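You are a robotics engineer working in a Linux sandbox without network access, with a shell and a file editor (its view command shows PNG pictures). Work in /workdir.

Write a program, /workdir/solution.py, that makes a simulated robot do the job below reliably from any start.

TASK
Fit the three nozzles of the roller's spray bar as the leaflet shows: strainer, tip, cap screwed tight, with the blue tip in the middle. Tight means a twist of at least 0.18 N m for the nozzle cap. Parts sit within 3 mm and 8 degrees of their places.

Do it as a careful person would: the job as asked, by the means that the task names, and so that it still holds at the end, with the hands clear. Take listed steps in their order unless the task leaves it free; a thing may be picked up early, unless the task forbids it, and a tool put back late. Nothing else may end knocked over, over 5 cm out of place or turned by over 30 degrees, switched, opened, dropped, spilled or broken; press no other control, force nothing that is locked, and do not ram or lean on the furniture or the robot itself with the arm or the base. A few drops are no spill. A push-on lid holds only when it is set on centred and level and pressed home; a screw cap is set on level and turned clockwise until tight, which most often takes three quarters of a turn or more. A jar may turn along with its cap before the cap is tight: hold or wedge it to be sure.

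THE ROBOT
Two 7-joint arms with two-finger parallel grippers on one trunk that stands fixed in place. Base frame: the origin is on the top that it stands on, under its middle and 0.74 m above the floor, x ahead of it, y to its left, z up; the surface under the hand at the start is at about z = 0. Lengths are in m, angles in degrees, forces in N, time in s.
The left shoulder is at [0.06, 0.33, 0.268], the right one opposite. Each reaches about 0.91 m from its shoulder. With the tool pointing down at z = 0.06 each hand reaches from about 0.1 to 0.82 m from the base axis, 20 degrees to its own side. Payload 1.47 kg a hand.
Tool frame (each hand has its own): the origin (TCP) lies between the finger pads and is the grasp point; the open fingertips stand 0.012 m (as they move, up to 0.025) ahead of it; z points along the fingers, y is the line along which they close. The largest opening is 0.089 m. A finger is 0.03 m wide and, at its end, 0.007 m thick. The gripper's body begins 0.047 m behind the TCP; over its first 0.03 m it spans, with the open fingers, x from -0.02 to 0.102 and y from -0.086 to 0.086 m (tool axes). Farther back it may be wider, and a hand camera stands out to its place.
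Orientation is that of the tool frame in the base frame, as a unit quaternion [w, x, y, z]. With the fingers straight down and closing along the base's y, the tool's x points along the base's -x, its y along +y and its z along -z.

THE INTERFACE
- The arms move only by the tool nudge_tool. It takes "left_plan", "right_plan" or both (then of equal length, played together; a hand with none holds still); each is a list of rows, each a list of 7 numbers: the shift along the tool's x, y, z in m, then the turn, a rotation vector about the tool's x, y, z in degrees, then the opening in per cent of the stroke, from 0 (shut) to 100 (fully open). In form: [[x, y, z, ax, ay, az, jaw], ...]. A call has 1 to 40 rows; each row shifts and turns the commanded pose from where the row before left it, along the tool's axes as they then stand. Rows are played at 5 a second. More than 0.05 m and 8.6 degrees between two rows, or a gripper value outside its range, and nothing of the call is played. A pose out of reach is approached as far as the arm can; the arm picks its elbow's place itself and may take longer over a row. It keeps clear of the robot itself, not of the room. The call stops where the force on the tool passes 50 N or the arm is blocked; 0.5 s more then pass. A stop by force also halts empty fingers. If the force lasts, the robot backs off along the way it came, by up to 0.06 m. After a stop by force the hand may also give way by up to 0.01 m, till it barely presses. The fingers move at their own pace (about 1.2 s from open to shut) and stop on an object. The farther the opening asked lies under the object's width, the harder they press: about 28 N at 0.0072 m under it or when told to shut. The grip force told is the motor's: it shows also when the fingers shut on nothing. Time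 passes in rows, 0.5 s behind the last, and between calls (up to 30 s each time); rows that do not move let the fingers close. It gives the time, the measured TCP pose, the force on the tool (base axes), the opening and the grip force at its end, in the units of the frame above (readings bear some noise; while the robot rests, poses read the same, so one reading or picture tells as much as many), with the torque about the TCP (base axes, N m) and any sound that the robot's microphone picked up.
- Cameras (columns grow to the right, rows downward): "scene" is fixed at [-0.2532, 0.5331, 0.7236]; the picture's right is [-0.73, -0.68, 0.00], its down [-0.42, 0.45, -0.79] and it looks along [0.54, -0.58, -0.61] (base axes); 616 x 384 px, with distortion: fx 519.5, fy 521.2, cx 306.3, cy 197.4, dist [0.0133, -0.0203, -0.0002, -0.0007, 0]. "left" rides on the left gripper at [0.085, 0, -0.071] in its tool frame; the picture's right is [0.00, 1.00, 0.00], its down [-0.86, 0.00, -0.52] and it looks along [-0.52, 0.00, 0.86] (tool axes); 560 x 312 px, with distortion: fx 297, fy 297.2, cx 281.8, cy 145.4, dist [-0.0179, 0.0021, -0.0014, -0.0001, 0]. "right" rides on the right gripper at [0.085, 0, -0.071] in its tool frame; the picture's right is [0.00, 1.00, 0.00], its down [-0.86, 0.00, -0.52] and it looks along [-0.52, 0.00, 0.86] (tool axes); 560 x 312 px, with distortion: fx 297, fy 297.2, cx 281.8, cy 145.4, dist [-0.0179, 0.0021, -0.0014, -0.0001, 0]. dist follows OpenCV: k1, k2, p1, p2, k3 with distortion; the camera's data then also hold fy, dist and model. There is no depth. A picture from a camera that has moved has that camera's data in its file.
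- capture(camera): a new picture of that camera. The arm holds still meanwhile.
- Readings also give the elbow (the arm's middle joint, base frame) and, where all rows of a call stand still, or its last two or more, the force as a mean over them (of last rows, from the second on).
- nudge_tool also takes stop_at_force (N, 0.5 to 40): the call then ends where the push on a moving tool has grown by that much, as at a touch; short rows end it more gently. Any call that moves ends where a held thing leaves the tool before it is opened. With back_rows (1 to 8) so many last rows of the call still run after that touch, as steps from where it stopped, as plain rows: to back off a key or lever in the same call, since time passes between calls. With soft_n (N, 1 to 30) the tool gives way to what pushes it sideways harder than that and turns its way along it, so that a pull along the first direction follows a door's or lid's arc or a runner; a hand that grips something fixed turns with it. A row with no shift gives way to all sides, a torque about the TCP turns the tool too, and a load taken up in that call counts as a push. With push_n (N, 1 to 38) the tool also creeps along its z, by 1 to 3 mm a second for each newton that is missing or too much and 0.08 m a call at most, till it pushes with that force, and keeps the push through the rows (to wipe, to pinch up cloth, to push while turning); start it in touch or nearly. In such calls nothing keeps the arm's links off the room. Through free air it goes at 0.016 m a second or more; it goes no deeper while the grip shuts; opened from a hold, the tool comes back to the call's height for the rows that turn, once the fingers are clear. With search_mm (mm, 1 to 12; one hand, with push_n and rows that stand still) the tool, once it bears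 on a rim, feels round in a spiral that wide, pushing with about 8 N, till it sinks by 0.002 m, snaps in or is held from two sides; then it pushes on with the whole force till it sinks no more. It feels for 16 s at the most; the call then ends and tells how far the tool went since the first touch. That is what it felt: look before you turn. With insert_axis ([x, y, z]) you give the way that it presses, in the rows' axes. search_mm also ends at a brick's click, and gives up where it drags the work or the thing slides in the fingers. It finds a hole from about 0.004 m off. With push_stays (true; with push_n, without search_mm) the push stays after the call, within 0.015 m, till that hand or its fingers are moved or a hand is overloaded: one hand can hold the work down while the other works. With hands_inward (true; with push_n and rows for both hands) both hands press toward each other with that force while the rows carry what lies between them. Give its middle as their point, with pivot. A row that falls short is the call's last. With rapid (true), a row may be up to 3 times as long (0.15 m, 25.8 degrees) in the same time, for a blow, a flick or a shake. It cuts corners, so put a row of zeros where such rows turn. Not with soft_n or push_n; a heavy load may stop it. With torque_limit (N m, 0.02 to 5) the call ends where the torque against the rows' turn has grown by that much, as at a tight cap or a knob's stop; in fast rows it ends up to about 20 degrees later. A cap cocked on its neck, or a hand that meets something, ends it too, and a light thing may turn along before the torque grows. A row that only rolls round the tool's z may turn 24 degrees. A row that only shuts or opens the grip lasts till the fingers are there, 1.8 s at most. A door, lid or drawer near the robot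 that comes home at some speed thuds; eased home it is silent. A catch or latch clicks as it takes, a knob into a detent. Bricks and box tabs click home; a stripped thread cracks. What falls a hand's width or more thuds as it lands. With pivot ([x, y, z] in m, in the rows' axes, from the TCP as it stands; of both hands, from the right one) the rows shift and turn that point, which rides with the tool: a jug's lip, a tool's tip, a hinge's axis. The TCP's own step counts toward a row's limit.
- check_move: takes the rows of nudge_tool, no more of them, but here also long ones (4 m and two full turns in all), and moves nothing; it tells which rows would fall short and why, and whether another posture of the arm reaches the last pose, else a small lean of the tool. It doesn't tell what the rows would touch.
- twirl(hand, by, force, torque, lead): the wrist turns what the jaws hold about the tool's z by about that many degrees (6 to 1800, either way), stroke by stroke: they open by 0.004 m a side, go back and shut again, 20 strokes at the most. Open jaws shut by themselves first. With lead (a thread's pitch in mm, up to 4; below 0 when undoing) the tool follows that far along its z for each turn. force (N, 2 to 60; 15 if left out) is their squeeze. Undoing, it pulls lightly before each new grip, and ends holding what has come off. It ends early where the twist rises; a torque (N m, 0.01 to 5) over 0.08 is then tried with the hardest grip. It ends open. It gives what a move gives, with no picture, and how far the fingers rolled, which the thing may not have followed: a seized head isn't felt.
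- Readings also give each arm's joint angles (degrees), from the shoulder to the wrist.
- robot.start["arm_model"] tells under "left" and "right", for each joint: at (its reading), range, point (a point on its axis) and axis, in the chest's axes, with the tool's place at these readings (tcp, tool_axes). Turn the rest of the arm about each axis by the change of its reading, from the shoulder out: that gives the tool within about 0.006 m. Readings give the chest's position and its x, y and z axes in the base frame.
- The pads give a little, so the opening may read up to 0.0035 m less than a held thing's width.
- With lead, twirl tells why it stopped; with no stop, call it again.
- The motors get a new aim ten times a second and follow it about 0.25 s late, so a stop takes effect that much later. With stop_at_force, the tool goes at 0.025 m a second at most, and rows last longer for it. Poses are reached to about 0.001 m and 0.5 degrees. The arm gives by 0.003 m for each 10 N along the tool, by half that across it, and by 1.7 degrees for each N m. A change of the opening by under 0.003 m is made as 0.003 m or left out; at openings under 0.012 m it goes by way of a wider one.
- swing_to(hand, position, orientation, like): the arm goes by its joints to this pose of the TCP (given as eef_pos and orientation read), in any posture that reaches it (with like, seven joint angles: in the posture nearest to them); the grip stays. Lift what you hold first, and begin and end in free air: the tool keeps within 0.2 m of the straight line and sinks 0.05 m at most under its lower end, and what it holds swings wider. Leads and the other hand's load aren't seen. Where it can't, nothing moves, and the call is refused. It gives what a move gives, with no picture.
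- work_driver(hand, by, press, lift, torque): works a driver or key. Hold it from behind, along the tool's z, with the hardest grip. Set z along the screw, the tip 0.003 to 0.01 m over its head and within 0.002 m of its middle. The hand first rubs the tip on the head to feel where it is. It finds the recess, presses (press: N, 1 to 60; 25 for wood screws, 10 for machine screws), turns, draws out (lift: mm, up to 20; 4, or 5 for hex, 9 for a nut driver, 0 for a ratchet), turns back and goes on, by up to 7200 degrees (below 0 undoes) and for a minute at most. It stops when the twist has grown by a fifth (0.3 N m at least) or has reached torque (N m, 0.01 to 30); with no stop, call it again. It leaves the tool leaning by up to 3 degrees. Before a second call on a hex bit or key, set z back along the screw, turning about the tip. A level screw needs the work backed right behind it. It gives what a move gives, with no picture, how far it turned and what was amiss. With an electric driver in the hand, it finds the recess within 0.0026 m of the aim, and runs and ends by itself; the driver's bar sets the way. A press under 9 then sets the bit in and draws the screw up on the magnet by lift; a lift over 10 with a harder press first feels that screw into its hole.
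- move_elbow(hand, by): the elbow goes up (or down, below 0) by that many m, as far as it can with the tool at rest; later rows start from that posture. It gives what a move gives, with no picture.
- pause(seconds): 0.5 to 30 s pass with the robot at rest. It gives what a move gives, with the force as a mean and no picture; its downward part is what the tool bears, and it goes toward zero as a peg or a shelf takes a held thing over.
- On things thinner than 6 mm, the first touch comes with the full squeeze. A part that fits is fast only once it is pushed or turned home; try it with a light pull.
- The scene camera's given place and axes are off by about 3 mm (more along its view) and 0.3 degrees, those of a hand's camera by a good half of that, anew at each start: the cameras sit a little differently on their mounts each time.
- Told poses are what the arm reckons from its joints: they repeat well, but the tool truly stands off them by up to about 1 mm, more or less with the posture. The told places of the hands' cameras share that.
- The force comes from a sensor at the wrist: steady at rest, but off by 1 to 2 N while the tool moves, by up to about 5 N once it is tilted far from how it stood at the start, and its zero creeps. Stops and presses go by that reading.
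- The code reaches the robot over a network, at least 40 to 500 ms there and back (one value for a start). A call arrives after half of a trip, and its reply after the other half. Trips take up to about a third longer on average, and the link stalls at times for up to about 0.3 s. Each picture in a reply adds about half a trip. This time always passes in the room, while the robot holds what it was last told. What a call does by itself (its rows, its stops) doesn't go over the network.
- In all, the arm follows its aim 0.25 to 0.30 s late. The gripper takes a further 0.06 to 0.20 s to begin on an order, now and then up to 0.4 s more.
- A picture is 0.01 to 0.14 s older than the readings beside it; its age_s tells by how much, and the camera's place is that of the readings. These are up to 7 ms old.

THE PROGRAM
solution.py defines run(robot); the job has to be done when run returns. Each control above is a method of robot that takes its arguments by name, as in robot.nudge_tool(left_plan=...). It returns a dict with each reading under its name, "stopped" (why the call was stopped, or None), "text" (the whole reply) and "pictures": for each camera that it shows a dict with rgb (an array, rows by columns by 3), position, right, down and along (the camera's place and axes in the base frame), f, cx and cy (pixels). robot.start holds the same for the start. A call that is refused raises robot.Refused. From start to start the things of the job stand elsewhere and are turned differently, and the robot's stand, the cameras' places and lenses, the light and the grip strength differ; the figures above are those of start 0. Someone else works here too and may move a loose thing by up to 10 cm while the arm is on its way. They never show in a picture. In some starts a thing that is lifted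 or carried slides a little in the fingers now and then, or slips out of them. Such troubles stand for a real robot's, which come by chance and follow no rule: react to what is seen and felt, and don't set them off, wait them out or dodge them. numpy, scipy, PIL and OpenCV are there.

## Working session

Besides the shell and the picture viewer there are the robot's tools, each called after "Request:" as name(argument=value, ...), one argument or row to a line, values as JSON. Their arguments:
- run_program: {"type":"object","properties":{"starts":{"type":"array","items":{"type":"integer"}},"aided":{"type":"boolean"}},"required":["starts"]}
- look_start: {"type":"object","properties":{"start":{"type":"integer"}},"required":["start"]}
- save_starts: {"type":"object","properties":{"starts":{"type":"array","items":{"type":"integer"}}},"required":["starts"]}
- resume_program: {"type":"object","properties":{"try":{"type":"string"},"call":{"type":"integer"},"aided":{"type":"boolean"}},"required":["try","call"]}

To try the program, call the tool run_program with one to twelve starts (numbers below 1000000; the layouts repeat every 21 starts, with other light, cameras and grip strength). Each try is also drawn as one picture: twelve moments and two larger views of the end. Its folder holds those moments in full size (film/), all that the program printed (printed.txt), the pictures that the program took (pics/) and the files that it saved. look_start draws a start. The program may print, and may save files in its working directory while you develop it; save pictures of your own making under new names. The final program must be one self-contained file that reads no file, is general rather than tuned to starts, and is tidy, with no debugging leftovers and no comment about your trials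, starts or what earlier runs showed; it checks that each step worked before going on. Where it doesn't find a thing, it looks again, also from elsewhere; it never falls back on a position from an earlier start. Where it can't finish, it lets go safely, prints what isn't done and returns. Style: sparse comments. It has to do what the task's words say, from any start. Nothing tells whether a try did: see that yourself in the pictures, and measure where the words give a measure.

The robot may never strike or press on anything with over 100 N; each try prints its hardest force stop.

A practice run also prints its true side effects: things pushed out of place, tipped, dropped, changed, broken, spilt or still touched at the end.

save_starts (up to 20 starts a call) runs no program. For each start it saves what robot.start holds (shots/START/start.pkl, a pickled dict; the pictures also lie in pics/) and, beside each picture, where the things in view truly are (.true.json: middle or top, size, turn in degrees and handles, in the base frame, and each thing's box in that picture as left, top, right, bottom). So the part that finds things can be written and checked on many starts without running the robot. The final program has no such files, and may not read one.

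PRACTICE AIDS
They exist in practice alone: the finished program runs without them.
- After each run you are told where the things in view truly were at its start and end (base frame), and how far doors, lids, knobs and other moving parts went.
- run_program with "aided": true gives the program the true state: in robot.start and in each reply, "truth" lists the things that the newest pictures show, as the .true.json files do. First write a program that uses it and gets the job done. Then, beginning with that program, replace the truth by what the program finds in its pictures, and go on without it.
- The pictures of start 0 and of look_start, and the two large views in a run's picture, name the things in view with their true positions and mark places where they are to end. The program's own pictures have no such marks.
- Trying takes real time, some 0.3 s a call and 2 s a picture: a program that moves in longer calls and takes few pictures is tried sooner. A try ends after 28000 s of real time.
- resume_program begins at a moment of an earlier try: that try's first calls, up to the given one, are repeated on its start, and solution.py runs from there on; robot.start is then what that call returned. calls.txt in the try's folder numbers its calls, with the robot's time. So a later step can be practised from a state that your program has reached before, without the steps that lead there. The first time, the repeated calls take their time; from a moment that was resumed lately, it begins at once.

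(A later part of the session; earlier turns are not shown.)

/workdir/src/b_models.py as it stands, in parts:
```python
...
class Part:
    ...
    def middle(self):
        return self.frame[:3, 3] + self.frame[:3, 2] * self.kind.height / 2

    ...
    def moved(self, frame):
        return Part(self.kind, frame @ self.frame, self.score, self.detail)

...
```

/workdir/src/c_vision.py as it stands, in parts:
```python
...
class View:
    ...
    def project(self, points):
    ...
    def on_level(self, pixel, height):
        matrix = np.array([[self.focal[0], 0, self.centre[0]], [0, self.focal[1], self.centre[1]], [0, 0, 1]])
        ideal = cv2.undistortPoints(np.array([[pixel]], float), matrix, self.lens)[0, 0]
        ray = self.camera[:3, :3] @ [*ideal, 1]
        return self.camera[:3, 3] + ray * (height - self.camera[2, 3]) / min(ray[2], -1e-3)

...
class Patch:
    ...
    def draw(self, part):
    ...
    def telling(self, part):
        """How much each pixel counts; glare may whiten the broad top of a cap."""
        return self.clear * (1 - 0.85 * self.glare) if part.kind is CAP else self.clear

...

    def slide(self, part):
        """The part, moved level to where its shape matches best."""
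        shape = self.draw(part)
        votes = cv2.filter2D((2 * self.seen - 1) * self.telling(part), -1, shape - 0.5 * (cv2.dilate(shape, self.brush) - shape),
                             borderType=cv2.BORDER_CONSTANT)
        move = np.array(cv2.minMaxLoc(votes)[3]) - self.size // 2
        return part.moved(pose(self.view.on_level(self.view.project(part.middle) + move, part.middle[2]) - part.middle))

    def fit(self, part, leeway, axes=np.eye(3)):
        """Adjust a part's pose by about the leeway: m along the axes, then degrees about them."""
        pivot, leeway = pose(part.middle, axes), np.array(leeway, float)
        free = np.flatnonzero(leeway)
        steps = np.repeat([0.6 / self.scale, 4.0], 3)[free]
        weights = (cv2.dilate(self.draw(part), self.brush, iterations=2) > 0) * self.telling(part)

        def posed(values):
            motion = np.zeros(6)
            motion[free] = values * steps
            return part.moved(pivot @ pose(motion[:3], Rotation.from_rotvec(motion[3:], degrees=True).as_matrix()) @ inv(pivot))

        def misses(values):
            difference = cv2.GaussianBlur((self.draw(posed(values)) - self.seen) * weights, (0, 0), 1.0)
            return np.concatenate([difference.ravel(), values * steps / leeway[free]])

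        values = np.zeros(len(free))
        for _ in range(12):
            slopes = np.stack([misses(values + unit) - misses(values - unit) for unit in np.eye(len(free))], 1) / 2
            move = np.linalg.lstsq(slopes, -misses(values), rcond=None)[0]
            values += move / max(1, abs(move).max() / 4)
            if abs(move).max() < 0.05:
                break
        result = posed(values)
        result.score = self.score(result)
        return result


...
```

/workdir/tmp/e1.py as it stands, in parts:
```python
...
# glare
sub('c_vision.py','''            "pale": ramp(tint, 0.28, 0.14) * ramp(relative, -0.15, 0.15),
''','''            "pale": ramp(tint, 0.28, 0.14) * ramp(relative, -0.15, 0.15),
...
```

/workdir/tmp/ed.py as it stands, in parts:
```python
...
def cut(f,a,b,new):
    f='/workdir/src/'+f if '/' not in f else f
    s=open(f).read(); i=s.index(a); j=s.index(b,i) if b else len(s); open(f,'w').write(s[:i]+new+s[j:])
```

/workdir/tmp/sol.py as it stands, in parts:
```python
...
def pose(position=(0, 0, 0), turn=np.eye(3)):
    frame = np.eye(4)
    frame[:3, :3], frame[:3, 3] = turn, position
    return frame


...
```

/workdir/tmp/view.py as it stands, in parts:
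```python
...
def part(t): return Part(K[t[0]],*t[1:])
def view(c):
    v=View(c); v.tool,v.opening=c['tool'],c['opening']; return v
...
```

```bash
cd /workdir; cat src/d_kinematics.py src/e_arm.py
```

```text
# ---------------------------------------------------------------- the robot's body

# Balls that cover the right arm while it stands straight up: link, place from its foot, radius.
BALLS = np.array([
    (0, 0, 0, 0.025, 0.06), (0, 0, 0, 0.075, 0.055), (0, 0, 0, 0.125, 0.055),
    (1, 0, 0, 0.175, 0.055), (1, 0, -0.012, 0.225, 0.056), (1, 0, -0.015, 0.268, 0.056),
    (2, 0, 0.03, 0.268, 0.052), (2, 0, 0.075, 0.268, 0.055), (2, 0, 0.08, 0.32, 0.048), (2, 0, 0.07, 0.372, 0.055),
    (2, 0, 0.01, 0.378, 0.052), (3, 0, 0, 0.435, 0.05), (3, 0.005, 0.008, 0.49, 0.052), (3, 0.045, 0.015, 0.555, 0.054),
    (4, 0.0525, -0.06, 0.561, 0.054), (4, 0.02, -0.072, 0.615, 0.05), (4, -0.02, -0.06, 0.665, 0.054),
    (4, -0.025, 0, 0.67, 0.05), (5, -0.025, 0, 0.73, 0.048), (5, -0.025, -0.005, 0.785, 0.048),
    (5, -0.025, -0.045, 0.835, 0.048), (5, -0.025, -0.06, 0.9035, 0.046),
    (6, -0.025, 0.005, 0.9035, 0.048), (6, -0.063, 0, 0.905, 0.047), (6, -0.101, 0, 0.885, 0.044),
    (6, -0.101, 0, 0.93, 0.044), (7, -0.101, 0, 0.98, 0.05)])
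LINKS = BALLS[:, 0].astype(int)
HAND_BALLS = np.array([(0, 0, -0.11, 0.07), (0, -0.04, -0.03, 0.06), (0, 0.04, -0.03, 0.06), (0.08, 0, -0.085, 0.04)])
POST = [box((0, 0), (0, 0), (0, 0.09), 0.05), box((-0.10, 0.072), (-0.028, 0.028), (0.07, 0.118)),
        box((0, 0), (0, 0), (0, 0.85), 0.024).moved(shift(-0.01, 0, 0.1) @ spin("y", -14.5)),
        box((-0.24, -0.03), (-0.09, 0.09), (0.72, 1.05))]
STROKE = 0.089
ASIDE = np.array([(turn, -12, 0, 35, 0, 45, 0) for turn in (-90, -115, -70, -140)], float)
LENS = pose((0.085, 0, -0.071), spin("y", -31.2)[:3, :3])


def reach(opening):
    """How far the fingertips stand ahead of the TCP."""
    return np.sqrt(0.055 ** 2 - (opening / 2 - 0.009) ** 2) - 0.0295


def fingers(opening):
    tip, inner = reach(opening), opening / 2
    blocks = []
    for side in (-1, 1):
        for width, thick, z in ((0.0155, 0.007, (tip - 0.012, tip)), (0.0155, 0.014, (tip - 0.075, tip - 0.009))):
            blocks.append(box(around(0, width), sorted((side * inner, side * (inner + thick))), z))
    return blocks


@lru_cache(maxsize=None)
def hand_points(opening):
    blocks = [box((-0.024, 0.029), around(0, 0.053), (-0.09, -0.045)),
              box(around(0, 0.037), around(0, 0.051), (-0.155, -0.09)),
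              box((-0.058, -0.037), around(0, 0.018), (-0.12, -0.08)),
              box(around(0, 0.013), around(0, 0.014), (-0.026, 0)).moved(LENS),
              box((-0.07, -0.01), around(0, 0.005), (-0.022, -0.012)).moved(LENS)]
    knuckles = [(x, side * (opening / 2 + 0.014 + 0.037 * k), reach(opening) - 0.042 - 0.026 * k - dz)
                for x in (-0.008, 0.008) for side in (-1, 1) for k in (0.25, 0.5, 0.75, 1) for dz in (0, 0.015)]
    return np.vstack([b.skin(0.009) for b in fingers(opening)] + [b.skin(0.016) for b in blocks] + [knuckles])


class Chain:
    """The kinematics of one arm."""

    def __init__(self, model, chest):
        self.at, self.limits = np.array(model["at"]), np.array(model["range"])
        self.points = apply(chest, model["point"])
        self.axes = np.array(model["axis"]) @ chest[:3, :3].T
        self.axes /= norm(self.axes, axis=1, keepdims=True)
        self.tcp = chest @ pose(model["tcp"], Rotation.from_matrix(np.array(model["tool_axes"]).T).as_matrix())
        self.foot = self.points[0] * (1, 1, 0)
        self.sense = np.sign(self.axes[0, 2])
        back = inv(self.links(np.zeros((1, 7)))[0])[LINKS]
        self.ball_places = apply(back, (BALLS[:, 1:4] * (1, self.sense, 1) + self.foot)[:, None])

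    def links(self, postures):
        angles = np.radians(postures - self.at)
        steps = np.tile(np.eye(4), (len(angles), 7, 1, 1))
        turns = Rotation.from_rotvec((angles[..., None] * self.axes).reshape(-1, 3)).as_matrix()
        steps[..., :3, :3] = turns.reshape(-1, 7, 3, 3)
        steps[..., :3, 3] = self.points - np.einsum("njab,jb->nja", steps[..., :3, :3], self.points)
        frames = [np.tile(np.eye(4), (len(angles), 1, 1))]
        for joint in range(7):
            frames.append(frames[-1] @ steps[:, joint])
        return np.stack(frames, 1)

    def tools(self, postures):
        return self.links(np.atleast_2d(postures))[:, 7] @ self.tcp

    def balls(self, postures):
        return apply(self.links(np.atleast_2d(postures))[:, LINKS], self.ball_places)[:, :, 0]

    def seeds(self, goals, swivel=0.0):
        wrists = apply(goals, [(0, 0, -0.25)])[:, 0] - self.foot
        postures = np.tile([0, 0, swivel, 120, 0, 60, 0.0], (len(goals), 1))
        postures[:, 0] = self.sense * heading(wrists.T) - 0.5 * swivel
        rest = inv(self.tools(postures)) @ goals
        postures[:, 6] = self.sense * heading((rest[:, 0, 0] + rest[:, 1, 1], rest[:, 1, 0] - rest[:, 0, 1]))
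        return postures

    def solve(self, goals, postures, rounds=25):
        """Postures for the goals, the third joint kept, and which of them are within reach."""
        postures = np.array(np.broadcast_to(postures, (len(goals), 7)), float)
        free = [0, 1, 3, 4, 5, 6]
        for _ in range(rounds):
            links = self.links(postures)
            tools = links[:, 7] @ self.tcp
            turn = Rotation.from_matrix(goals[:, :3, :3] @ tools[:, :3, :3].swapaxes(1, 2)).as_rotvec()
            miss = np.hstack([goals[:, :3, 3] - tools[:, :3, 3], 0.25 * turn])
            if abs(miss).max() < 1e-4:
                break
            points = apply(links[:, :7], self.points[:, None])[:, :, 0]
            axes = np.einsum("njab,jb->nja", links[:, :7, :3, :3], self.axes)
            slopes = np.concatenate([np.cross(axes, tools[:, None, :3, 3] - points), 0.25 * axes], 2)[:, free]
            step = np.linalg.solve(slopes @ slopes.swapaxes(1, 2) + 1e-4 * np.eye(6), slopes @ miss[..., None])[..., 0]
            postures[:, free] += np.degrees(step) / np.maximum(1, abs(step).max(1, keepdims=True) / 0.4)
        within = ((postures > self.limits[:, 0] + 6) & (postures < self.limits[:, 1] - 6)).all(1)
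        return postures, within & (norm(miss, axis=1) < 1e-3)


# ---------------------------------------------------------------- moving

def twin(part, parts, within=0.03):
    """The nearest of the parts that may be the same one, or None."""
    near = [other for other in parts if other.kind is part.kind and norm(other.middle - part.middle) < within]
    return min(near, key=lambda other: norm(other.middle - part.middle), default=None)


@dataclass
class Room:
    """What is known to stand on the bench."""
    bar: np.ndarray = None
    leaflet: np.ndarray = None
    loose: list = field(default_factory=list)
    fitted: list = field(default_factory=lambda: [[], [], []])

    def furniture(self, but=()):
        """The bar with what is fitted to it, but for the nozzles named, and the leaflet."""
        blocks = [block.moved(self.bar) for block in BAR] + [LEAFLET.moved(self.leaflet)]
        for index, (neck, parts) in enumerate(zip(NECKS, self.fitted)):
            if index not in but:
                blocks += [neck.moved(self.bar)] + [block for part in parts for block in part.blocks()]
        return blocks

    def blocks(self, but=()):
        if self.bar is None:
            return POST
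        blocks = POST + self.furniture(but) + [block.moved(self.bar) for block in RACKS + RACK_FEET + KEEP_OUT]
        return blocks + [block for part in self.loose if part not in but for block in part.blocks()]

    def wanted(self):
        return [step[index] for index, parts in enumerate(self.fitted) for step in STEPS[len(parts):]]

    def note(self, view):
        """Bring the loose parts up to date with a picture."""
        coloured = [block.moved(self.bar) for block in COLOURED] + [LEAFLET.moved(self.leaflet)]
        plain = view.cover(coloured + [block for part in sum(self.fitted, []) for block in part.blocks()], 0.003)
        clear = plain * view.past_fingers() * view.cover(self.furniture(), 0.001)
        found = find_loose(view, clear, plain, self.bar, dict.fromkeys(self.wanted()))
        kept = []
        for part in self.loose:
            points, again = part.points(), twin(part, found)
            enough = min(0.7 * part.detail, 700)
            gone = (view.detail(part.middle) > enough and view.sample(clear, points).mean() > 0.7
                    and view.sample(view.maps[part.kind.colour], (points + part.middle) / 2).mean() < 0.1)
            if not (gone or again and again.detail > enough):
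                kept.append(part)
        self.loose = kept + [part for part in found if not twin(part, kept)]

    def way_out(self, part):
        """The step away from the bar after which a part can be lifted past it."""
        away = self.bar[:3, 0] * np.sign(apply(inv(self.bar), [part.middle])[0, 0])
        trail = np.vstack([part.points() + (0, 0, z) for z in np.arange(0.005, 0.09, 0.005)])
        for step in np.arange(0, 0.04, 0.003):
            if min(block.distance(trail + step * away).min() for block in self.furniture()) > 0.004:
                break
        return pose(step * away)

    def distance(self, points, but=(), care=0.05):
        """For clouds of points, how far each point is from the nearest thing, up to a limit."""
        least = np.minimum(points[..., 2] + 0.002, care)
        middles = points.mean(1)
        spreads = norm(points - middles[:, None], axis=2).max(1)
        for block in self.blocks(but):
            near = block.distance(middles) < spreads + care
            if near.any():
                least[near] = np.minimum(least[near], block.distance(points[near]))
        return least


def between(points, balls, radii):
    squares = (points ** 2).sum(-1)[..., None] + (balls ** 2).sum(-1)[..., None, :] - 2 * points @ balls.swapaxes(-1, -2)
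    return np.sqrt(squares.clip(0)) - radii


class Arm:
    """One arm: its readings, its camera and its moves."""

    def __init__(self, robot, name, readings, room):
        self.robot, self.name, self.readings, self.room = robot, name, readings, room
        chest = pose(readings["chest position"], np.array(readings["chest axes"]).T)
        self.chain = Chain(robot.start["arm_model"][name], chest)
        self.mount = (inv(self.tool) @ View(robot.start["pictures"][name]).camera)[:3, 3]
        self.jaws = STROKE
        self.load = None
        self.other = None
        self.rest = self.joints

    def reading(self, key):
        return np.array(self.readings[f"{self.name}_{key}"])

    @property
    def tool(self):
        return pose(self.reading("eef_pos"), Rotation.from_quat(np.roll(self.reading("orientation"), -1)).as_matrix())

    @property
    def joints(self):
        return self.reading("joint angles")

    @property
    def opening(self):
        return round(float(self.reading("gripper_width").clip(0, STROKE)), 3)

    @property
    def clock(self):
        return self.readings["clock"]

    def call(self, control, **arguments):
        try:
            reply = getattr(self.robot, control)(**arguments)
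        except self.robot.Refused as refusal:
            raise Refusal(f"{control} was refused: {refusal}") from None
        self.readings.update(reply)
        return reply["stopped"]

    def look(self):
        self.call("pause", seconds=0.5)
        view = View(self.robot.capture(camera=self.name)["pictures"][self.name])
        view.tool, view.opening = self.tool, self.opening
        view.camera[:3, 3] = apply(self.tool, [self.mount])[0]
        return view

    def rows(self, goal, pace=0.03, turn=8.0):
        step = inv(self.tool) @ goal
        rotation = Rotation.from_matrix(step[:3, :3]).as_rotvec(degrees=True)
        count = int(np.clip(np.ceil(max(norm(step[:3, 3]) / pace, norm(rotation) / turn)), 1, 38))
        shifts = Rotation.from_rotvec(-np.arange(count)[:, None] * rotation / count, degrees=True).apply(step[:3, 3])
        return [[*(part / count), *(rotation / count), 100 * self.jaws / STROKE] for part in shifts]

    def roll(self, degrees):
        return [[0, 0, 0, 0, 0, degrees, 100 * self.jaws / STROKE]]

    def still(self):
        return self.roll(0)

    def play(self, rows, **options):
        return self.call("nudge_tool", **{f"{self.name}_plan": np.array(rows, float).tolist()}, **options)

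    def set_jaws(self, opening):
        self.jaws = float(np.clip(opening, 0, STROKE))
        self.play(self.still())

    def expect(self, goal, stopped):
        distance, angle = gap(self.tool, goal)
        if stopped or distance > 0.005 or angle > 2:
            raise Trouble(f"the {self.name} hand did not get to its place: {stopped or 'it fell short'}")

    def glide(self, goal, pace=0.03, turn=8.0):
        """Go straight to a pose through free air."""
        self.expect(goal, self.play(self.rows(goal, pace, turn)))

    def feel(self, goal, force, pace):
        """Go toward a pose; whether the tool met something on the way."""
        return bool(self.play(self.rows(goal, pace), stop_at_force=force))

    def retreat(self, goal):
        if self.play(self.rows(goal, 0.015)):
            self.glide(goal, 0.015)

    def holds(self):
        return self.opening > self.jaws + 0.003

    def clearance(self, postures, opening, load=None, but=()):
        """How near the arm comes to the room, to the other arm at rest and to itself."""
        points = hand_points(opening) if load is None else np.vstack([hand_points(opening), load.points()])
        hand = apply(self.chain.tools(postures), points)
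        balls, radii = self.chain.balls(postures), BALLS[:, 4]
        outer, trunk, wrist = LINKS >= 3, LINKS <= 2, LINKS >= 5
        other = self.other.chain
        others = np.vstack([other.balls(self.other.rest)[0], apply(other.tools(self.other.rest)[0], HAND_BALLS[:, :3])])
        other_radii = np.concatenate([radii, HAND_BALLS[:, 3]])
        gaps = [self.room.distance(hand, but),
                self.room.distance(balls[:, outer], but, 0.12) - radii[outer],
                between(hand[:, ::3], others, other_radii).min(2) - 0.005,
                between(balls, others, other_radii).min(2) - radii - 0.005,
                between(hand[:, ::3], balls[:, trunk], radii[trunk]).min(2) - 0.005,
                between(balls[:, wrist], balls[:, trunk], radii[trunk]).min(2) - radii[wrist] + 0.005]
        return np.hstack(gaps).min(1)

    def rate(self, paths, opening, but, swivel):
        """For paths of poses, the first of them in free air: the posture to begin in, and a cost."""
        paths = np.asarray(paths)
        costs = np.zeros(len(paths))
        first = postures = self.chain.seeds(paths[:, 0], swivel)
        for index in range(paths.shape[1]):
            live = np.flatnonzero(np.isfinite(costs))
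            if not len(live):
                break
            before, postures = postures, postures.copy()
            postures[live], reached = self.chain.solve(paths[live, index], before[live])
            costs[live[~reached]] = np.inf
            live = live[reached]
            if index == 0:
                first = postures
            if len(live):
                spare = self.clearance(postures[live], opening, None if index else self.load, but) - (0.003 if index else 0.012)
                strain = ramp(abs(postures[live, 6]), 110, 170) + ramp(abs(postures[live, 4]), 80, 150)
                strain += ramp(postures[live, 3], 168, 176) + ramp(postures[live, 3], 45, 15)
                costs[live] += np.where(spare < 0, np.inf, ramp(spare, 0.015, 0) ** 2 + 0.5 * strain)
        effort = abs(first - self.joints).max(1) / 400
        return first, costs + effort + abs(swivel) / 40

    def detours(self, ends):
        """Postures to pass through: raised ones first, then ever freer ones."""
        for rise, out in ((0.06, 0), (0.14, 0), (0.08, 0.07), (0.14, -0.08)):
            tools = self.chain.tools(ends)
            outward = (tools[:, :3, 3] - self.chain.foot) * (1, 1, 0)
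            tools[:, :3, 3] += out * outward / norm(outward, axis=1, keepdims=True) + (0, 0, rise)
            postures, reached = self.chain.solve(tools, ends)
            yield from postures[reached]
        chance = np.random.default_rng(0)
        for spread in np.linspace(0, 1.5, 120):
            posture = ends[0] + chance.uniform(-0.1, 1.1) * (ends[1] - ends[0])
            posture[1:6] += chance.uniform(0.2, 1) * (np.array([-20, 0, 90, 0, 100]) - posture[1:6])
            posture += spread * chance.normal(0, (40, 20, 10, 25, 10, 20, 40))
            yield posture.clip(*(self.chain.limits + (12, -12)).T)

    def route(self, end):
        """Postures that lead round everything to a posture, or None."""
        ends = np.array([self.chain.solve(self.tool[None], self.joints)[0][0], end])
        places = self.chain.tools(ends)[:, :3, 3]
        spare = self.clearance(ends, self.opening, self.load) - 0.004

        def clear(postures):
            away = norm(self.chain.tools(postures)[:, None, :3, 3] - places, axis=2)
            need = (spare + 0.15 * (away - 0.02).clip(0)).min(1).clip(None, 0.025)
            return (self.clearance(postures, self.opening, self.load) >= need).all()

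        def free(a, b):
            return clear(np.linspace(a, b, 7)) and clear(np.linspace(a, b, int(abs(b - a).max() / 2) + 4))

        def attach(ways, posture):
            for way in sorted(ways, key=lambda way: norm(way[-1] - posture) + 20 * len(way))[:3]:
                if free(way[-1], posture):
                    ways.append(way + [posture])
                    return ways[-1]
            return None

        if free(*ends):
            return list(ends)
        outward, backward = [[ends[0]]], [[ends[1]]]
        for posture in self.detours(ends):
            there, back = attach(outward, posture), attach(backward, posture)
            if there and back:
                return there + back[-2::-1]
        return None

    def swing(self, start, end, goal):
        """Follow a line of postures, in pieces straight enough for the robot to keep to it."""
        tcp = self.chain.tools(np.linspace(start, end, 15))[:, :3, 3]
        bulge = norm(tcp - np.linspace(tcp[0], tcp[-1], 15), axis=1).max()
        if bulge < 0.14 and tcp[:, 2].min() > tcp[[0, -1], 2].min() - 0.03:
            turn = np.roll(Rotation.from_matrix(goal[:3, :3]).as_quat(), 1)
            try:
                return self.expect(goal, self.call("swing_to", hand=self.name, position=goal[:3, 3].tolist(),
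                                                   orientation=turn.tolist(), like=end.tolist()))
            except Refusal:
                if abs(end - start).max() < 15:
                    return self.glide(goal)
        half = (start + end) / 2
        self.swing(start, half, self.chain.tools(half)[0])
        self.swing(half, end, goal)

    def travel(self, posture, goal=None):
        """Go to a posture; whether there was a free way."""
        way = self.route(posture)
        if way is None:
            return False
        goals = self.chain.tools(np.array(way[1:]))
        if goal is not None:
            goals[-1] = goal
        for leg in zip(way, way[1:], goals):
            self.swing(*leg)
        return True

    def park(self):
        for posture in ASIDE[self.clearance(ASIDE, STROKE) > 0.04]:
            if abs(self.joints - posture).max() < 8 or self.travel(posture):
                self.rest = posture
                return
        raise Trouble(f"the {self.name} arm has no free way back")


class Arms:
    """Both arms, of which one works while the other stands aside."""

    def __init__(self, robot, room):
        readings = dict(robot.start)
        left, right = self.both = [Arm(robot, name, readings, room) for name in ("left", "right")]
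        left.other, right.other = right, left
        self.active = left

    def options(self, paths, costs, openings, but, arms):
        order = np.argsort(costs)
        for swivels, batch in product(((0,), (-35, 35), (-70, 70)), np.array_split(order, len(order) // 200 + 1)):
            options = []
            for arm, swivel, opening in product(arms, swivels, np.unique(openings[batch])):
                some = batch[openings[batch] == opening]
                postures, extra = arm.rate(paths[some], opening, but, swivel)
                totals = costs[some] + extra + 0.4 * (arm is not self.active)
                options += [(total, arm, *option) for total, *option in zip(totals, some, postures) if total < np.inf]
            yield from sorted(options, key=lambda option: option[0])[:5]

    def approach(self, paths, costs, openings, but=(), arms=None):
        """Bring a hand to the beginning of the best path; the index of that path, or None."""
        if not len(paths):
            return None
        paths, (costs, openings, _) = np.array(paths), np.broadcast_arrays(costs, openings, np.zeros(len(paths)))
        for _, arm, index, posture in self.options(paths, costs, openings, but, arms or self.both):
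            if arm is not self.active:
                self.active.park()
                self.active = arm
            if arm.load is None and abs(arm.jaws - openings[index]) > 0.001:
                arm.set_jaws(openings[index])
            if arm.travel(posture, paths[index, 0]):
                return index
        return None

    def look_from(self, tools, costs, arms=None):
        found = self.approach(np.array(tools)[:, None], costs, STROKE, arms=arms) is not None
        return self.active.look() if found else None

    def look_down(self, place, height):
        """A picture from above a place, if need be a slanting one."""
        ways = list(product(range(0, 360, 45), (8, 30)))
        tools = [place @ spin("z", yaw) @ spin("y", slant) @ shift(z=height) @ DOWN @ inv(LENS) for yaw, slant in ways]
        return self.look_from(tools, [abs(np.sin(np.radians(yaw))) + slant / 15 for yaw, slant in ways])
```

```bash
cd /workdir; cat src/f_grasps.py; for f in build.sh dev.py x_drop.py ed.py lg.sh story.py view.py crop.py t19.py; do echo "#### $f"; cat tmp/$f; done; ls runs | tail -20
```

```text
# ---------------------------------------------------------------- grasps

SQUEEZE, STEEPEST = 0.008, 62


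@dataclass
class Grasp:
    tool: np.ndarray
    width: float
    cost: float
    narrowest: float  # the least width that the part may offer as it settles between the pads


def above(tool, distance=0.07):
    """A pose drawn back from another, between upward and the way the fingers came."""
    back = (0, 0, 1) - tool[:3, 2]
    return pose(distance * back / norm(back)) @ tool


def grasp_pose(frame, hold, yaw, lean=0, across=0.0, depth=0.005):
    """Where the tool stands to close across a frame's axis, the fingertips a depth past the hold."""
    height, width = hold
    return frame @ shift(z=height) @ spin("z", yaw) @ DOWN @ spin("y", lean) @ shift(across, 0, depth - reach(width))


def width_between_pads(part, tool, width):
    x, y, z = apply(inv(tool), part.points()).T
    return 2 * abs(y[(abs(x) < 0.017) & (z < reach(width) + 0.0012)]).max(initial=0)


def lowest_fingertip(tool, width):
    return apply(tool, list(product((-0.0155, 0.0155), (0,), (reach(width),))))[:, 2].min()


def resting_pitches(load):
    """The pitches of the tool at which a held part stands as it would at rest."""
    x, _, z = load.frame[:3, 2]
    for tilt, sign in product(load.kind.rests, (-1, 1)):
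        cosine = np.cos(np.radians(tilt)) / max(np.hypot(x, z), 1e-6)
        pitch = wrap(sign * np.degrees(np.arccos(np.clip(cosine, -1, 1))) - heading((-z, -x)))
        if abs(cosine) < 1.005 and abs(pitch) <= STEEPEST and (sign > 0 or tilt % 180):
            yield pitch


def setting(load, width, pitch):
    """A cost that favours an upright part, and the tool's pose to set a held part down over the origin."""
    tool = DOWN @ spin("y", pitch)
    part = load.moved(tool)
    tool = shift(*-part.middle[:2], -part.points()[:, 2].min()) @ tool
    room = lowest_fingertip(tool, width)
    rest = min(part.kind.rests, key=lambda rest: abs(rest - part.tilt))
    cost = rest / 10 + abs(rest - part.tilt) / 5 + abs(pitch) / 60 - 300 * min(room, 0.004) + 6 * (room < 0.001)
    return cost, shift(z=max(0.001 - room, 0)) @ tool


def fitting_grasps(part):
    """Grasps along the axis of a part that points upward."""
    ways = product(enumerate(part.kind.holds), range(0, 360, 15), (0, -0.004, 0.004, -0.008, 0.008), (0.005, 0.003))
    for (rank, hold), yaw, across, depth in ways:
        tool = grasp_pose(part.frame, hold, yaw, 0, across, depth)
        if part.tilt < 50 and abs(width_between_pads(part, tool, hold[1]) - hold[1]) < 0.001:
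            skew = part.kind.winged * abs(wrap(yaw, 90))
            yield Grasp(tool, hold[1], 0.4 * rank + 100 * abs(across) - 150 * depth + skew / 60, hold[1])


def shifting_grasps(part):
    """Grasps with which a part can be set down elsewhere, and more upright if it is not."""
    offsets = list(product((0, -0.011, -0.006, 0.006, 0.011), (0.005, 0.003)))
    level, slimmest = abs(part.frame[2, 2]) > 0.999, min(width for _, width in part.kind.holds + part.kind.spares)
    yaws = range(0, 360, 15) if level else heading(part.frame[2]) + np.array([0, 180])
    for yaw, lean in product(yaws, range(-180, 180, 10 if level else 2)):
        pitch = Part(part.kind, part.frame @ spin("z", yaw) @ spin("y", lean)).tilt
        for (rank, hold), (across, depth) in product(enumerate(part.kind.holds + part.kind.spares), offsets if pitch <= STEEPEST else ()):
            tool = grasp_pose(part.frame, hold, yaw, lean, across, depth)
            room, width = lowest_fingertip(tool, hold[1]), width_between_pads(part, tool, hold[1])
            if room > 0.0012 and (abs(width - hold[1]) < 0.001 or part.kind.winged and not level and width < hold[1]):
                load = part.moved(inv(tool))
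                cost = min((setting(load, hold[1], rest)[0] for rest in resting_pitches(load)), default=np.inf)
                if cost < max(part.tilt / 10 - 1.5, 1.5):
                    cost += pitch / 60 + 0.3 * rank + 50 * abs(across) - 150 * depth - 300 * min(room, 0.004)
                    yield Grasp(tool, hold[1], cost, hold[1] if part.tilt < 50 else min(hold[1], slimmest))
    for yaw, lean, (across, depth) in product(range(0, 360, 15), (0, -15, 15, -30, 30), () if level else offsets):
        width = round(2 * abs((part.points() - part.middle) @ spin("z", yaw)[:3, 1]).max(), 3)
        tool = grasp_pose(pose(part.middle), (0, width), yaw, lean, across, depth)
        cost = part.tilt / 10 + abs(lean) / 60 + 20 * width + 50 * abs(across) - 150 * depth
        yield Grasp(tool, width, cost, min(width, slimmest))
#### build.sh
#!/bin/bash
# usage: build.sh [extra.py]  (dev build)   |   build.sh final
cd /workdir
if [ "$1" = final ]; then cat src/[a-y]_*.py > solution.py; else cat src/[a-y]_*.py tmp/dev.py "$@" > solution.py; fi
python -c "import ast;ast.parse(open('/workdir/solution.py').read())" && wc -l solution.py
#### dev.py


# ======== development hooks
import pickle, time, traceback
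np.set_printoptions(precision=4, suppress=True, linewidth=200)
LOG = []
say = print
_log = open('log.txt', 'w')
def print(*a):
    say(*a, file=_log, flush=True)
    if str(a[0]).startswith(('Trying', 'Nozzle', 'Stopped', 'Not done', 'All three')) and (a, len(LOG)) not in SAID and len(SAID) < 14:
        SAID.add((a, len(LOG))); say(*a, '@%d' % len(LOG))
SAID = set()
def mm(v): return np.round(np.array(v) * 1e3, 1)
_call = Arm.call
def call(self, control, **k):
    try: r = _call(self, control, **k)
    except Trouble as e:
        print('  !!', self.name, e, k.get('like')); raise
    if control != 'pause':
        o = {a: b for a, b in k.items() if 'plan' not in a and a not in ('hand', 'position', 'orientation', 'like')}
        n = len(k.get(self.name + '_plan', []))
        print('   c%d %5.1f' % (self.robot.n, self.readings['clock']), self.name[0], control[:5], n or '', *o.values(), mm(self.tool[:3, 3]), 'yaw %.1f' % heading(self.tool[:, 0]), 'q', self.joints.round().astype(int), 'w', mm(self.reading('gripper_width')), 'F', self.reading('contact_force'), 'Mz', self.reading('moment')[2], (r or '')[:110], self.readings.get('sound') or '')
        self.readings.pop('sound', None)
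    return r
Arm.call = call
_look = Arm.look
class Tap:
    def __init__(s, robot): s._r = robot; s.last = None; s.n = 0
    def __getattr__(s, k):
        a = getattr(s._r, k)
        if k in ('start', 'Refused'): return a
        def f(**kw):
            s.n += 1; r = a(**kw)
            if k == 'capture': s.last = r
            return r
        return f
def things(t): return [] if t is None else t if isinstance(t, list) else t['things']
def flatpart(p): return (p.kind.name, p.frame, p.score, p.detail)
def look(self):
    v = _look(self); r = self.robot.last
    d = dict(r['pictures'][self.name]); d['position'] = v.camera[:3, 3].copy()
    d.update(tool=v.tool, opening=v.opening, cam=self.name, truth=things(r.get('truth')), bar=self.room.bar, leaflet=self.room.leaflet, tag=traceback.extract_stack()[-2].name,
             load=None if self.load is None else flatpart(self.load), fitted=[[flatpart(p) for p in f] for f in self.room.fitted], loose=[flatpart(p) for p in self.room.loose], call=self.robot.n, fits=[], joints=self.joints)
    LOG.append(d); v.index = len(LOG) - 1; print('   pic', len(LOG) - 1, d['tag'], 'call', self.robot.n)
    return v
Arm.look = look
def tell(view, p):
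    s = '%s %s tilt %.0f yaw %.0f sc %.2f' % (p.kind.name, mm(p.middle), p.tilt, heading(p.frame[:, 0]), p.score)
    T = [t for t in LOG[view.index]['truth'] if p.kind.name.split()[0] in t['name']]
    if T:
        t = min(T, key=lambda t: norm(p.middle - t['centre']))
        s += ' | err(tool) %s tilt %s yaw %s' % (mm((p.middle - t['centre']) @ view.tool[:3, :3]), t['tilt'], t['yaw'])
    return s
_refit = refit
def refit(view, part, leeway, *a, **k):
    p = _refit(view, part, leeway, *a, **k)
    LOG[view.index]['fits'].append((flatpart(part), flatpart(p)))
    print('     refit', tell(view, p), 'moved', mm((p.middle - part.middle) @ view.tool[:3, :3]), '%.1f' % gap(p.frame, part.frame)[1])
    return p
_note = Room.note
def note(self, view):
    before = list(self.loose); _note(self, view)
    for p in self.loose:
        if p not in before and (p.detail > 1100 or p.tilt > 5 or p.score < 0.65): print('     + pic', view.index, tell(view, p), 'det %.0f' % p.detail)
    print('     loose', len(self.loose), 'of', len(self.wanted()))
Room.note = note
def traced(name):
    f = getattr(Job, name)
    def g(self, *a, **k):
        print(' >', name, *[getattr(x, 'name', None) or getattr(x, '__name__', None) or (x.kind.name if isinstance(x, Part) else x if isinstance(x, (int, float)) else '') for x in a])
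        return f(self, *a, **k)
    setattr(Job, name, g)
for n in 'calibrate find pick take put_down set_on stroke leave'.split(): traced(n)
_run = run
def run(robot):
    t = time.process_time()
    try: _run(Tap(robot))
    except Exception: say(traceback.format_exc()[-700:])
    pickle.dump(LOG, open('shots.pkl', 'wb')); print('cpu', time.process_time() - t)
#### x_drop.py

_set_on = Job.set_on
DROPPED = set()
def set_on(self, arm, index):
    key = (arm.load.kind.name, index)
    rng = np.random.default_rng(int(abs(self.robot.start['left_eef_pos'][0]) * 1e6) + len(DROPPED))
    if key not in DROPPED:
        DROPPED.add(key)
        tools = [self.room.bar @ flat(rng.uniform(-0.16, -0.07), rng.uniform(-0.2, 0.2), rng.uniform(0, 360)) @ shift(z=rng.uniform(0.12, 0.17)) @ DOWN @ spin('x', rng.uniform(-30, 30)) @ spin('y', rng.uniform(-30, 30)) for _ in range(20)]
        self.arms.approach(np.array(tools)[:, None], 0, arm.opening, arms=[arm])
        j = arm.jaws; arm.set_jaws(j + 0.02); arm.set_jaws(j)
        print(' DROP', key); raise Trouble('dev drop')
    return _set_on(self, arm, index)
Job.set_on = set_on
Job.stroke = lambda self, index: True
_print = print
def print(*a):
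    if 'dev drop' not in str(a[0]): _print(*a)
#### ed.py
def sub(f,a,b):
    f='/workdir/src/'+f if '/' not in f else f
    s=open(f).read(); assert s.count(a)==1,(f,a,s.count(a)); open(f,'w').write(s.replace(a,b))
def cut(f,a,b,new):
    f='/workdir/src/'+f if '/' not in f else f
    s=open(f).read(); i=s.index(a); j=s.index(b,i) if b else len(s); open(f,'w').write(s[:i]+new+s[j:])
#### lg.sh
#!/bin/bash
# lg.sh run fromPic toPic : compact log
sed -n "/   pic $2 /,/   pic $3 /p" /workdir/runs/$1/log.txt | grep -v "loose [0-9]" | sed 's/ q \[[^]]*\]//; s/  */ /g; s/stopped (.* hand): //' | cut -c1-${4:-170}
#### story.py
import re,sys
run=sys.argv[1]; a=int(sys.argv[2]) if len(sys.argv)>2 else 0; b=int(sys.argv[3]) if len(sys.argv)>3 else 9999
L=open(f'/workdir/runs/{run}/log.txt').read().split('\n'); pic=0; out=''; seen={}; 
for i,l in enumerate(L):
    m=re.match(r'\s+pic (\d+) ',l)
    if m: pic=int(m.group(1))
    m=re.match(r'\s+\+ pic (\d+) (.*?) \[(.*?)\] tilt (\d+) yaw (\S+) sc (\S+)(?: \| err\(tool\) \[(.*?)\] tilt (\d+))?',l)
    if m and int(m.group(1))>=pic-1: seen.setdefault(m.group(2),[]).append(m)
    if not a<=pic<=b: continue
    m=re.match(r' > take (\w+) (.*?) *$',l)
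    if m:
        c=re.search(r'\[(.*?)\]',L[i+1].split('nudge')[-1]); p=[float(x) for x in c.group(1).split()] if c else [0,0,0]
        ms=[x for x in seen.get(m.group(2),[]) if int(x.group(1))>=pic-1]
        s=''
        if ms:
            x=min(ms[::-1],key=lambda x:(-int(x.group(1)),sum((float(u)-v)**2 for u,v in zip(x.group(3).split()[:2],p))))
            e=x.group(7) and sum(float(u)**2 for u in x.group(7).split())**.5
            s='%s t%s/%s e%.0f sc%s'%([round(float(u)) for u in x.group(3).split()[:2]],x.group(4),x.group(8),e or 0,x.group(6))
        w=[re.search(r' w (\S+)',k).group(1) for k in L[i+1:i+4] if ' nudge 1 ' in k][:1]
        out+='\n@%d %s %s %s %s w%s'%(pic,m.group(1)[0].upper(),m.group(2),mode,s,*(w or ['?']))
    if l.startswith(' > pick'): mode='fit' if 'fitting' in l else 'shift'
    if l.startswith(' > put_down'): out+=' put'
    if l.startswith(' > set_on'): out+=' set'
    if l.startswith(' > stroke'): out+=' s'
    if l.startswith(' DROP'): out+=' DROP'
    if 'left the tool' in l and l.startswith('   c'): out+=' SLIP'
    if l.startswith(('Trying','Not done','All three')): out+=' !'+l.replace('Trying again: ','').replace('the ','')[:44]
print(out)
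#### view.py
from lib import *
from show import load
import sys
K={k.name:k for k in (STRAINER,RED,BLUE,CAP)}
def part(t): return Part(K[t[0]],*t[1:])
def view(c):
    v=View(c); v.tool,v.opening=c['tool'],c['opening']; return v
def overlay(c,parts,S=3,size=(420,330),centre=None,mask=False):
    v=view(c); im=cv2.resize(v.rgb[...,::-1],None,fx=S,fy=S,interpolation=cv2.INTER_CUBIC)
    if mask and parts:
        m=cv2.resize(v.maps[parts[0].kind.colour],None,fx=S,fy=S); im=np.dstack([(m*255).astype(np.uint8)]*3)
    for b in fingers(v.opening): outline(im,v,b.moved(v.tool),(255,128,0),S)
    for p in parts:
        for pts,sh in p.kind.pieces:
            line(im,(cv2.convexHull(v.project(apply(p.frame,pts)).astype(np.float32))[:,0]+0.5)*S-0.5,(255,0,255))
    if size is None: return im
    return cv2.getRectSubPix(im,size,tuple((v.project(parts[0].middle) if centre is None else np.array(centre))*S))
if __name__=='__main__':
    L=load(sys.argv[1]); ims=[]; lab=[]
    for a in sys.argv[2:]:
        k=int(a.rstrip('mf')); c=L[k]; lab.append(f"{k} {c['tag']}")
        if a.endswith('f') or not c['fits']:
            nxt=L[min(k+1,len(L)-1)]; ims.append(cv2.resize(overlay(c,[part(t) for t in nxt['loose']],1,None),(560,312)))
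        else: ims.append(overlay(c,[part(c['fits'][-1][1])],mask=a.endswith('m')))
    mont(ims,3,'/workdir/tmp/v.png',labels=lab)
#### crop.py
"""crop.py run:pic:key ... -> crops round true things"""
from view import *
ims=[];lab=[];C={}
for a in sys.argv[1:]:
    run,ks,key,*xy=a.split(':'); L=C.setdefault(run,None) or load(run); C[run]=L
    for k in map(int,ks.split(',')):
        c=L[k]; v=view(c)
        T=[t for t in c['truth'] if key in t['name'] and t['centre'][2]<0.04]
        if xy: p=np.array([*map(float,xy[0].split(',')),10])/1e3; t={'tilt':'?'}
        elif not T: continue
        else: t=max(T,key=lambda t:(t['tilt']>20,v.detail(np.array(t['centre'])))); p=np.array(t['centre'])
        S=min(6,200/(0.06*v.scale(p))); im=cv2.resize(v.rgb[...,::-1],None,fx=S,fy=S,interpolation=cv2.INTER_CUBIC)
        ims.append(cv2.getRectSubPix(im,(210,210),tuple((v.project(p)+0.5)*S))); lab.append(f"{run[-2:]}:{k} t{t['tilt']}")
mont(ims,6,'/workdir/tmp/v.png',labels=lab)
#### t19.py
from view import *
import collections, multiprocessing as mp
KINDS={'nozzle strainer':STRAINER,'red spray tip':RED,'blue spray tip':BLUE,'nozzle cap':CAP}
def job(a):
    run,lo,hi,step=a; L=load(run); res=[]
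    for k in range(lo,min(hi,len(L)),step):
        c=L[k]
        if c['tag'] not in('look_from','pick','sight') or 4<=k<16 or c['bar'] is None: continue
        room=Room(L[min(len(L)-1,20)]['bar'],c['leaflet']); room.fitted=[[part(t) for t in f] for f in c['fitted']]
        T=[t for t in c['truth'] if t['name'] in KINDS and t['centre'][2]<0.04]
        v=view(c); room.note(v); clear=v.past_fingers()*v.cover(room.furniture(),0.001)
        for t in T:
            p0=np.array(t['centre']); det=v.detail(p0)
            if KINDS[t['name']] not in room.wanted() or det<600 or v.sample(clear,p0+circle(0.018,0)).mean()<0.9: continue
            ps=[p for p in room.loose if p.kind is KINDS[t['name']] and norm(p.middle-p0)<0.02]
            p=min(ps,key=lambda p:norm(p.middle-p0)) if ps else None
            st='miss' if p is None else 'ok' if abs(p.tilt-t['tilt'])<10 and norm(p.middle-p0)<0.005 else 'as%.0f'%p.tilt
            h=Patch(v,v.maps[p.kind.colour],clear,p.middle).hollow(p) if p and p.kind.mouth else 0
            res.append((t['name'].split()[-1],min((0,42,83,110,180),key=lambda r:abs(r-t['tilt'])),det>950,st,f'{run[-2:]}:{k}',p.score if p else 0,h))
    return res
jobs=[]
for a in sys.argv[1:]:
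    run,lo,hi,step=(a.split(':')+['0','999','1'])[:4] if ':' not in a else a.split(':'); lo,hi,step=int(lo),int(hi),int(step); mid=(lo+min(hi,len(load(run))))//2; jobs+=[(run,lo,mid,step),(run,mid,hi,step)]
R=sum(mp.Pool(2).map(job,jobs,1),[]); G=collections.defaultdict(list)
for r in R: G[r[:3]].append(r)
for g in sorted(G):
    rs=G[g]; ok=[r for r in rs if r[3]=='ok']; bad=[r for r in rs if r[3]!='ok']
    print(g,len(ok),'/',len(rs),'sc',np.percentile([r[5] for r in ok] or [0],(3,50)).round(2),'hollow',np.percentile([r[6] for r in ok] or [0],(2,50,98)).round(2),' '.join(r[4]+r[3] for r in bad[:7]))
017_start7
017_start8
018_start0
019_start0
020_start0
021_start0
022_start0
023_start1
023_start12
023_start15
023_start18
023_start2
023_start8
024_start0
025_start15
026_start15
027_start0
028_start1
028_start16
028_start20
```

```bash
cd /workdir; tmp/build.sh; cd tmp; cat lib.py | head -30; time python t19.py 028_start16:16:120:2; python story.py 028_start16 16 80; python crop.py 028_start16:30,34,44,46:strainer:239,25 028_start16:30,34,44,46:strainer:233,69
```

```text
1478 solution.py
import glob,pickle,json,sys
def code(): return ''.join(open(f).read() for f in sorted(glob.glob('/workdir/src/[a-y]_*.py')))
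open('/workdir/tmp/sol.py','w').write(code())
from sol import *
from mont import mont
from truth import truth
def start(s): return pickle.load(open(f'/workdir/shots/{s}/start.pkl','rb'))
def line(im,pts,col=(0,255,255),closed=True): cv2.polylines(im,[np.round(np.array(pts)*16).astype(np.int32)],closed,col,1,cv2.LINE_AA,4)
def outline(im,v,b,col=(0,255,255),scale=1):
    line(im,(cv2.convexHull(v.project(b.corners()).astype(np.float32))[:,0]+0.5)*scale-0.5,col)
('cap', 0, np.False_) 37 / 37 sc [0.76 0.9 ] hollow [-0.14 -0.05  0.03] 
('cap', 0, np.True_) 15 / 15 sc [0.85 0.89] hollow [-0.08 -0.02  0.01] 
('strainer', 0, np.False_) 3 / 3 sc [0.79 0.8 ] hollow [1.34 1.37 1.37] 
('strainer', 0, np.True_) 6 / 6 sc [0.82 0.85] hollow [1.12 1.18 1.48] 
('strainer', 83, np.False_) 4 / 4 sc [0.75 0.85] hollow [-0.09 -0.06  0.09] 
('strainer', 83, np.True_) 27 / 38 sc [0.78 0.84] hollow [-0.15  0.35  0.92] 16:30miss 16:30as180 16:34miss 16:34as180 16:44miss 16:44as180 16:46miss
('tip', 0, np.False_) 17 / 17 sc [0.78 0.91] hollow [0. 0. 0.] 
('tip', 0, np.True_) 4 / 4 sc [0.82 0.84] hollow [0. 0. 0.] 
('tip', 42, np.True_) 7 / 7 sc [0.91 0.93] hollow [0. 0. 0.] 

@23 R strainer fit [248, 184] t0/0 e1 sc0.84 w20.9 DROP
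@26 R strainer fit [12, 163] t0/0 e1 sc0.84 w20.4 set
@40 R strainer shift [239, 25] t82/83 e0 sc0.66 w12.7 !strainer was not gripped as meant.
@45 R strainer shift [239, 25] t82/83 e0 sc0.66 w13.2 !strainer was not gripped as meant.
@56 R strainer shift [242, 16] t0/83 e11 sc0.61 w12.5 !strainer was not gripped as meant.
@65 R strainer shift [239, 25] t82/83 e1 sc0.63 w20.9 put
@68 R strainer fit [257, -56] t0/0 e1 sc0.84 w20.9 DROP
@71 R strainer fit [239, 25] t82/83 e0 sc0.77 w20.9 set
real	0m13.278s
user	0m24.018s
sys	0m0.429s
```

View /workdir/tmp/v.png

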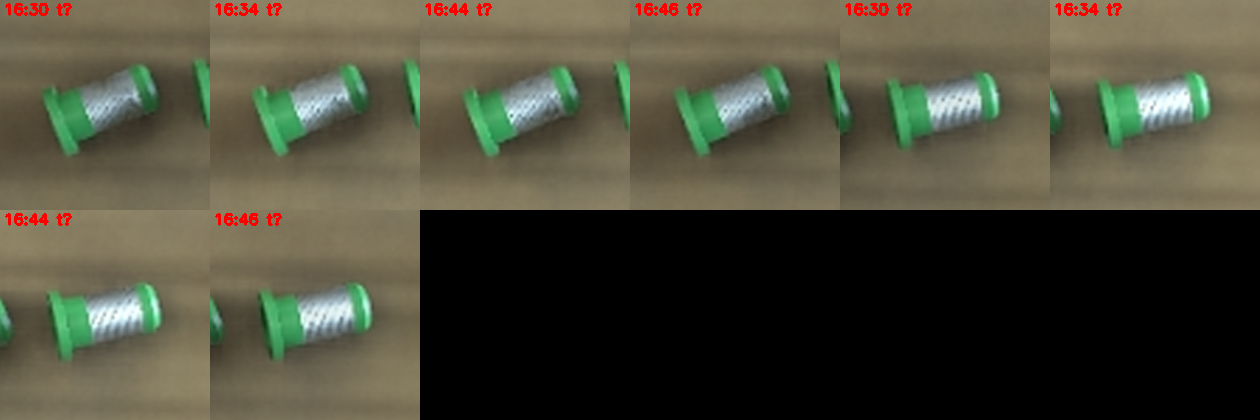

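```bash
cd /workdir/tmp; python - <<'E'
from ed import *
cut('c_vision.py','    def slide(self, part):','    def fit(self',
'''    def slide(self, part):
        """The part, moved level to where its shape matches best and still covers the middle of the patch."""
        shape = self.draw(part)
        stencil = shape - 0.5 * (cv2.dilate(shape, self.brush) - shape)
        votes = cv2.filter2D((2 * self.seen - 1) * self.telling(part), -1, stencil, borderType=cv2.BORDER_CONSTANT)
        covering = cv2.dilate((shape[::-1, ::-1] > 0.3).astype(np.uint8), None)
        move = np.array(cv2.minMaxLoc(votes, covering)[3]) - self.size // 2
        return part.moved(pose(self.view.on_level(self.view.project(part.middle) + move, part.middle[2]) - part.middle))

''')
E
time python t19.py 028_start16:16:120:2 028_start1:16:300:3 028_start20:16:300:3 023_start8:0:100:2
```

```text
('cap', 0, np.False_) 109 / 109 sc [0.81 0.9 ] hollow [-0.2  -0.09  0.1 ] 
('cap', 0, np.True_) 117 / 117 sc [0.84 0.89] hollow [-0.2  -0.    0.06] 
('strainer', 0, np.False_) 6 / 6 sc [0.78 0.81] hollow [1.27 1.37 1.79] 
('strainer', 0, np.True_) 17 / 17 sc [0.82 0.84] hollow [0.89 1.16 1.61] 
('strainer', 83, np.False_) 14 / 14 sc [0.7  0.78] hollow [-0.15  0.04  1.06] 
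('strainer', 83, np.True_) 111 / 111 sc [0.66 0.76] hollow [-0.16 -0.    0.95] 
('strainer', 180, np.True_) 26 / 26 sc [0.71 0.74] hollow [-0.47 -0.1   0.02] 
('tip', 0, np.False_) 48 / 51 sc [0.67 0.89] hollow [0. 0. 0.] 20:52miss 20:91miss 20:118miss
('tip', 0, np.True_) 23 / 23 sc [0.75 0.91] hollow [0. 0. 0.] 
('tip', 42, np.False_) 20 / 20 sc [0.89 0.94] hollow [0. 0. 0.] 
('tip', 42, np.True_) 20 / 23 sc [0.76 0.93] hollow [0. 0. 0.] t1:203as110 t8:64as110 t8:68as110
('tip', 110, np.False_) 4 / 4 sc [0.76 0.88] hollow [0. 0. 0.] 
('tip', 110, np.True_) 17 / 17 sc [0.79 0.93] hollow [0. 0. 0.] 
real	1m0.002s
user	1m53.105s
sys	0m1.334s
```

```bash
cd /workdir/tmp; python crop.py 028_start20:52,91,118:tip 028_start1:203:tip 023_start8:64,68:tip; python story.py 028_start1 | cut -c1-200
```

```text
@17 L strainer fit [175, 9] t0/0 e1 sc0.83 w20.8 DROP
@25 L strainer shift [337, -306] t0/180 e2 sc0.71 w14.8 !strainer was not gripped as meant.
@32 L strainer shift [337, -306] t0/180 e2 sc0.69 w14.8 !strainer was not gripped as meant.
@39 L strainer shift [337, -306] t0/180 e3 sc0.69 w14.8 !strainer was not gripped as meant. !strainer does not keep its place.
@58 L strainer shift [336, -305] t0/180 e2 sc0.70 w14.8 !strainer was not gripped as meant.
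@65 L strainer shift [336, -305] t0/180 e2 sc0.70 w14.8 !strainer was not gripped as meant.
@72 L strainer shift [336, -306] t0/180 e1 sc0.70 w14.8 !strainer was not gripped as meant.
@79 L strainer shift [335, -305] t0/180 e2 sc0.70 w14.8 !strainer was not gripped as meant.
@86 L strainer shift [335, -305] t0/180 e2 sc0.71 w14.8 !strainer was not gripped as meant.
@94 L strainer shift [334, -307] t180/180 e1 sc0.76 w14.8 put
@103 R strainer shift [366, -438] t82/84 e2 sc0.80 w20.4 SLIP
@108 R strainer shift [368, -484] t82/83 e5 sc0.82 w20.4 put
@111 R strainer fit [389, -482] t0/0 e1 sc0.87 w20.8 set
@116 R strainer fit [61, 136] t0/0 e1 sc0.83 w20.8 DROP
@121 L strainer shift [226, -67] t0/83 e15 sc0.57 w12.7 !strainer was not gripped as meant.
@125 L strainer shift [225, -67] t0/83 e15 sc0.57 w12.3 !strainer was not gripped as meant.
@129 R strainer shift [238, -72] t82/83 e1 sc0.69 w34.8 put
@135 R strainer shift [325, -333] t82/83 e2 sc0.89 w20.8 put
@138 L strainer fit [270, -133] t0/0 e1 sc0.84 w20.8 set
@148 R strainer shift  w20.4 put
@151 R strainer fit [380, -455] t0/0 e1 sc0.85 w20.8 DROP
@158 L strainer shift [352, -267] t82/83 e1 sc0.65 w20.8 put
@163 L strainer shift [282, -126] t82/84 e1 sc0.55 w20.4 put
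@166 R strainer fit [378, -450] t0/0 e1 sc0.85 w20.8 set
@170 R red tip fit [588, -274] t0/0 e1 sc0.94 w12.7 DROP
@173 R red tip fit [447, -527] t0/0 e1 sc0.95 w12.7 set
@178 R blue tip fit [448, -400] t42/42 e1 sc0.87 w12.7 DROP
@185 R blue tip shift [156, -403] t110/111 e1 sc0.83 w22.4 put
@190 R blue tip shift [380, -453] t110/110 e1 sc0.79 w20.4 put
@194 R blue tip fit  w4.4 !blue tip was not gripped as meant.
@201 L blue tip shift [380, -325] t42/42 e2 sc0.93 w21.2 put
@208 L blue tip shift [269, -141] t42/42 e1 sc0.88 w12.7 put
@211 R blue tip fit [396, -439] t0/0 e2 sc0.91 w12.7 set
@248 L cap shift [109, -235] t0/0 e1 sc0.91 w25.2 !cap was not gripped as meant.
@251 L cap shift [110, -235] t0/0 e1 sc0.92 w32.8 put
@254 L cap fit [270, -141] t0/0 e1 sc0.92 w32.8 DROP
@257 L cap fit [369, -228] t0/0 e1 sc0.87 w32.8 set !cap slid in fingers. put
@261 L cap fit [380, -226] t0/0 e1 sc0.92 w32.8 set
@265 L cap fit [296, -188] t0/0 e1 sc0.92 w32.8 DROP
@268 L cap fit [248, -224] t0/None e0 sc0.90 w32.8 set !Not done: nozzle 3 lacks its red tip, cap.
```

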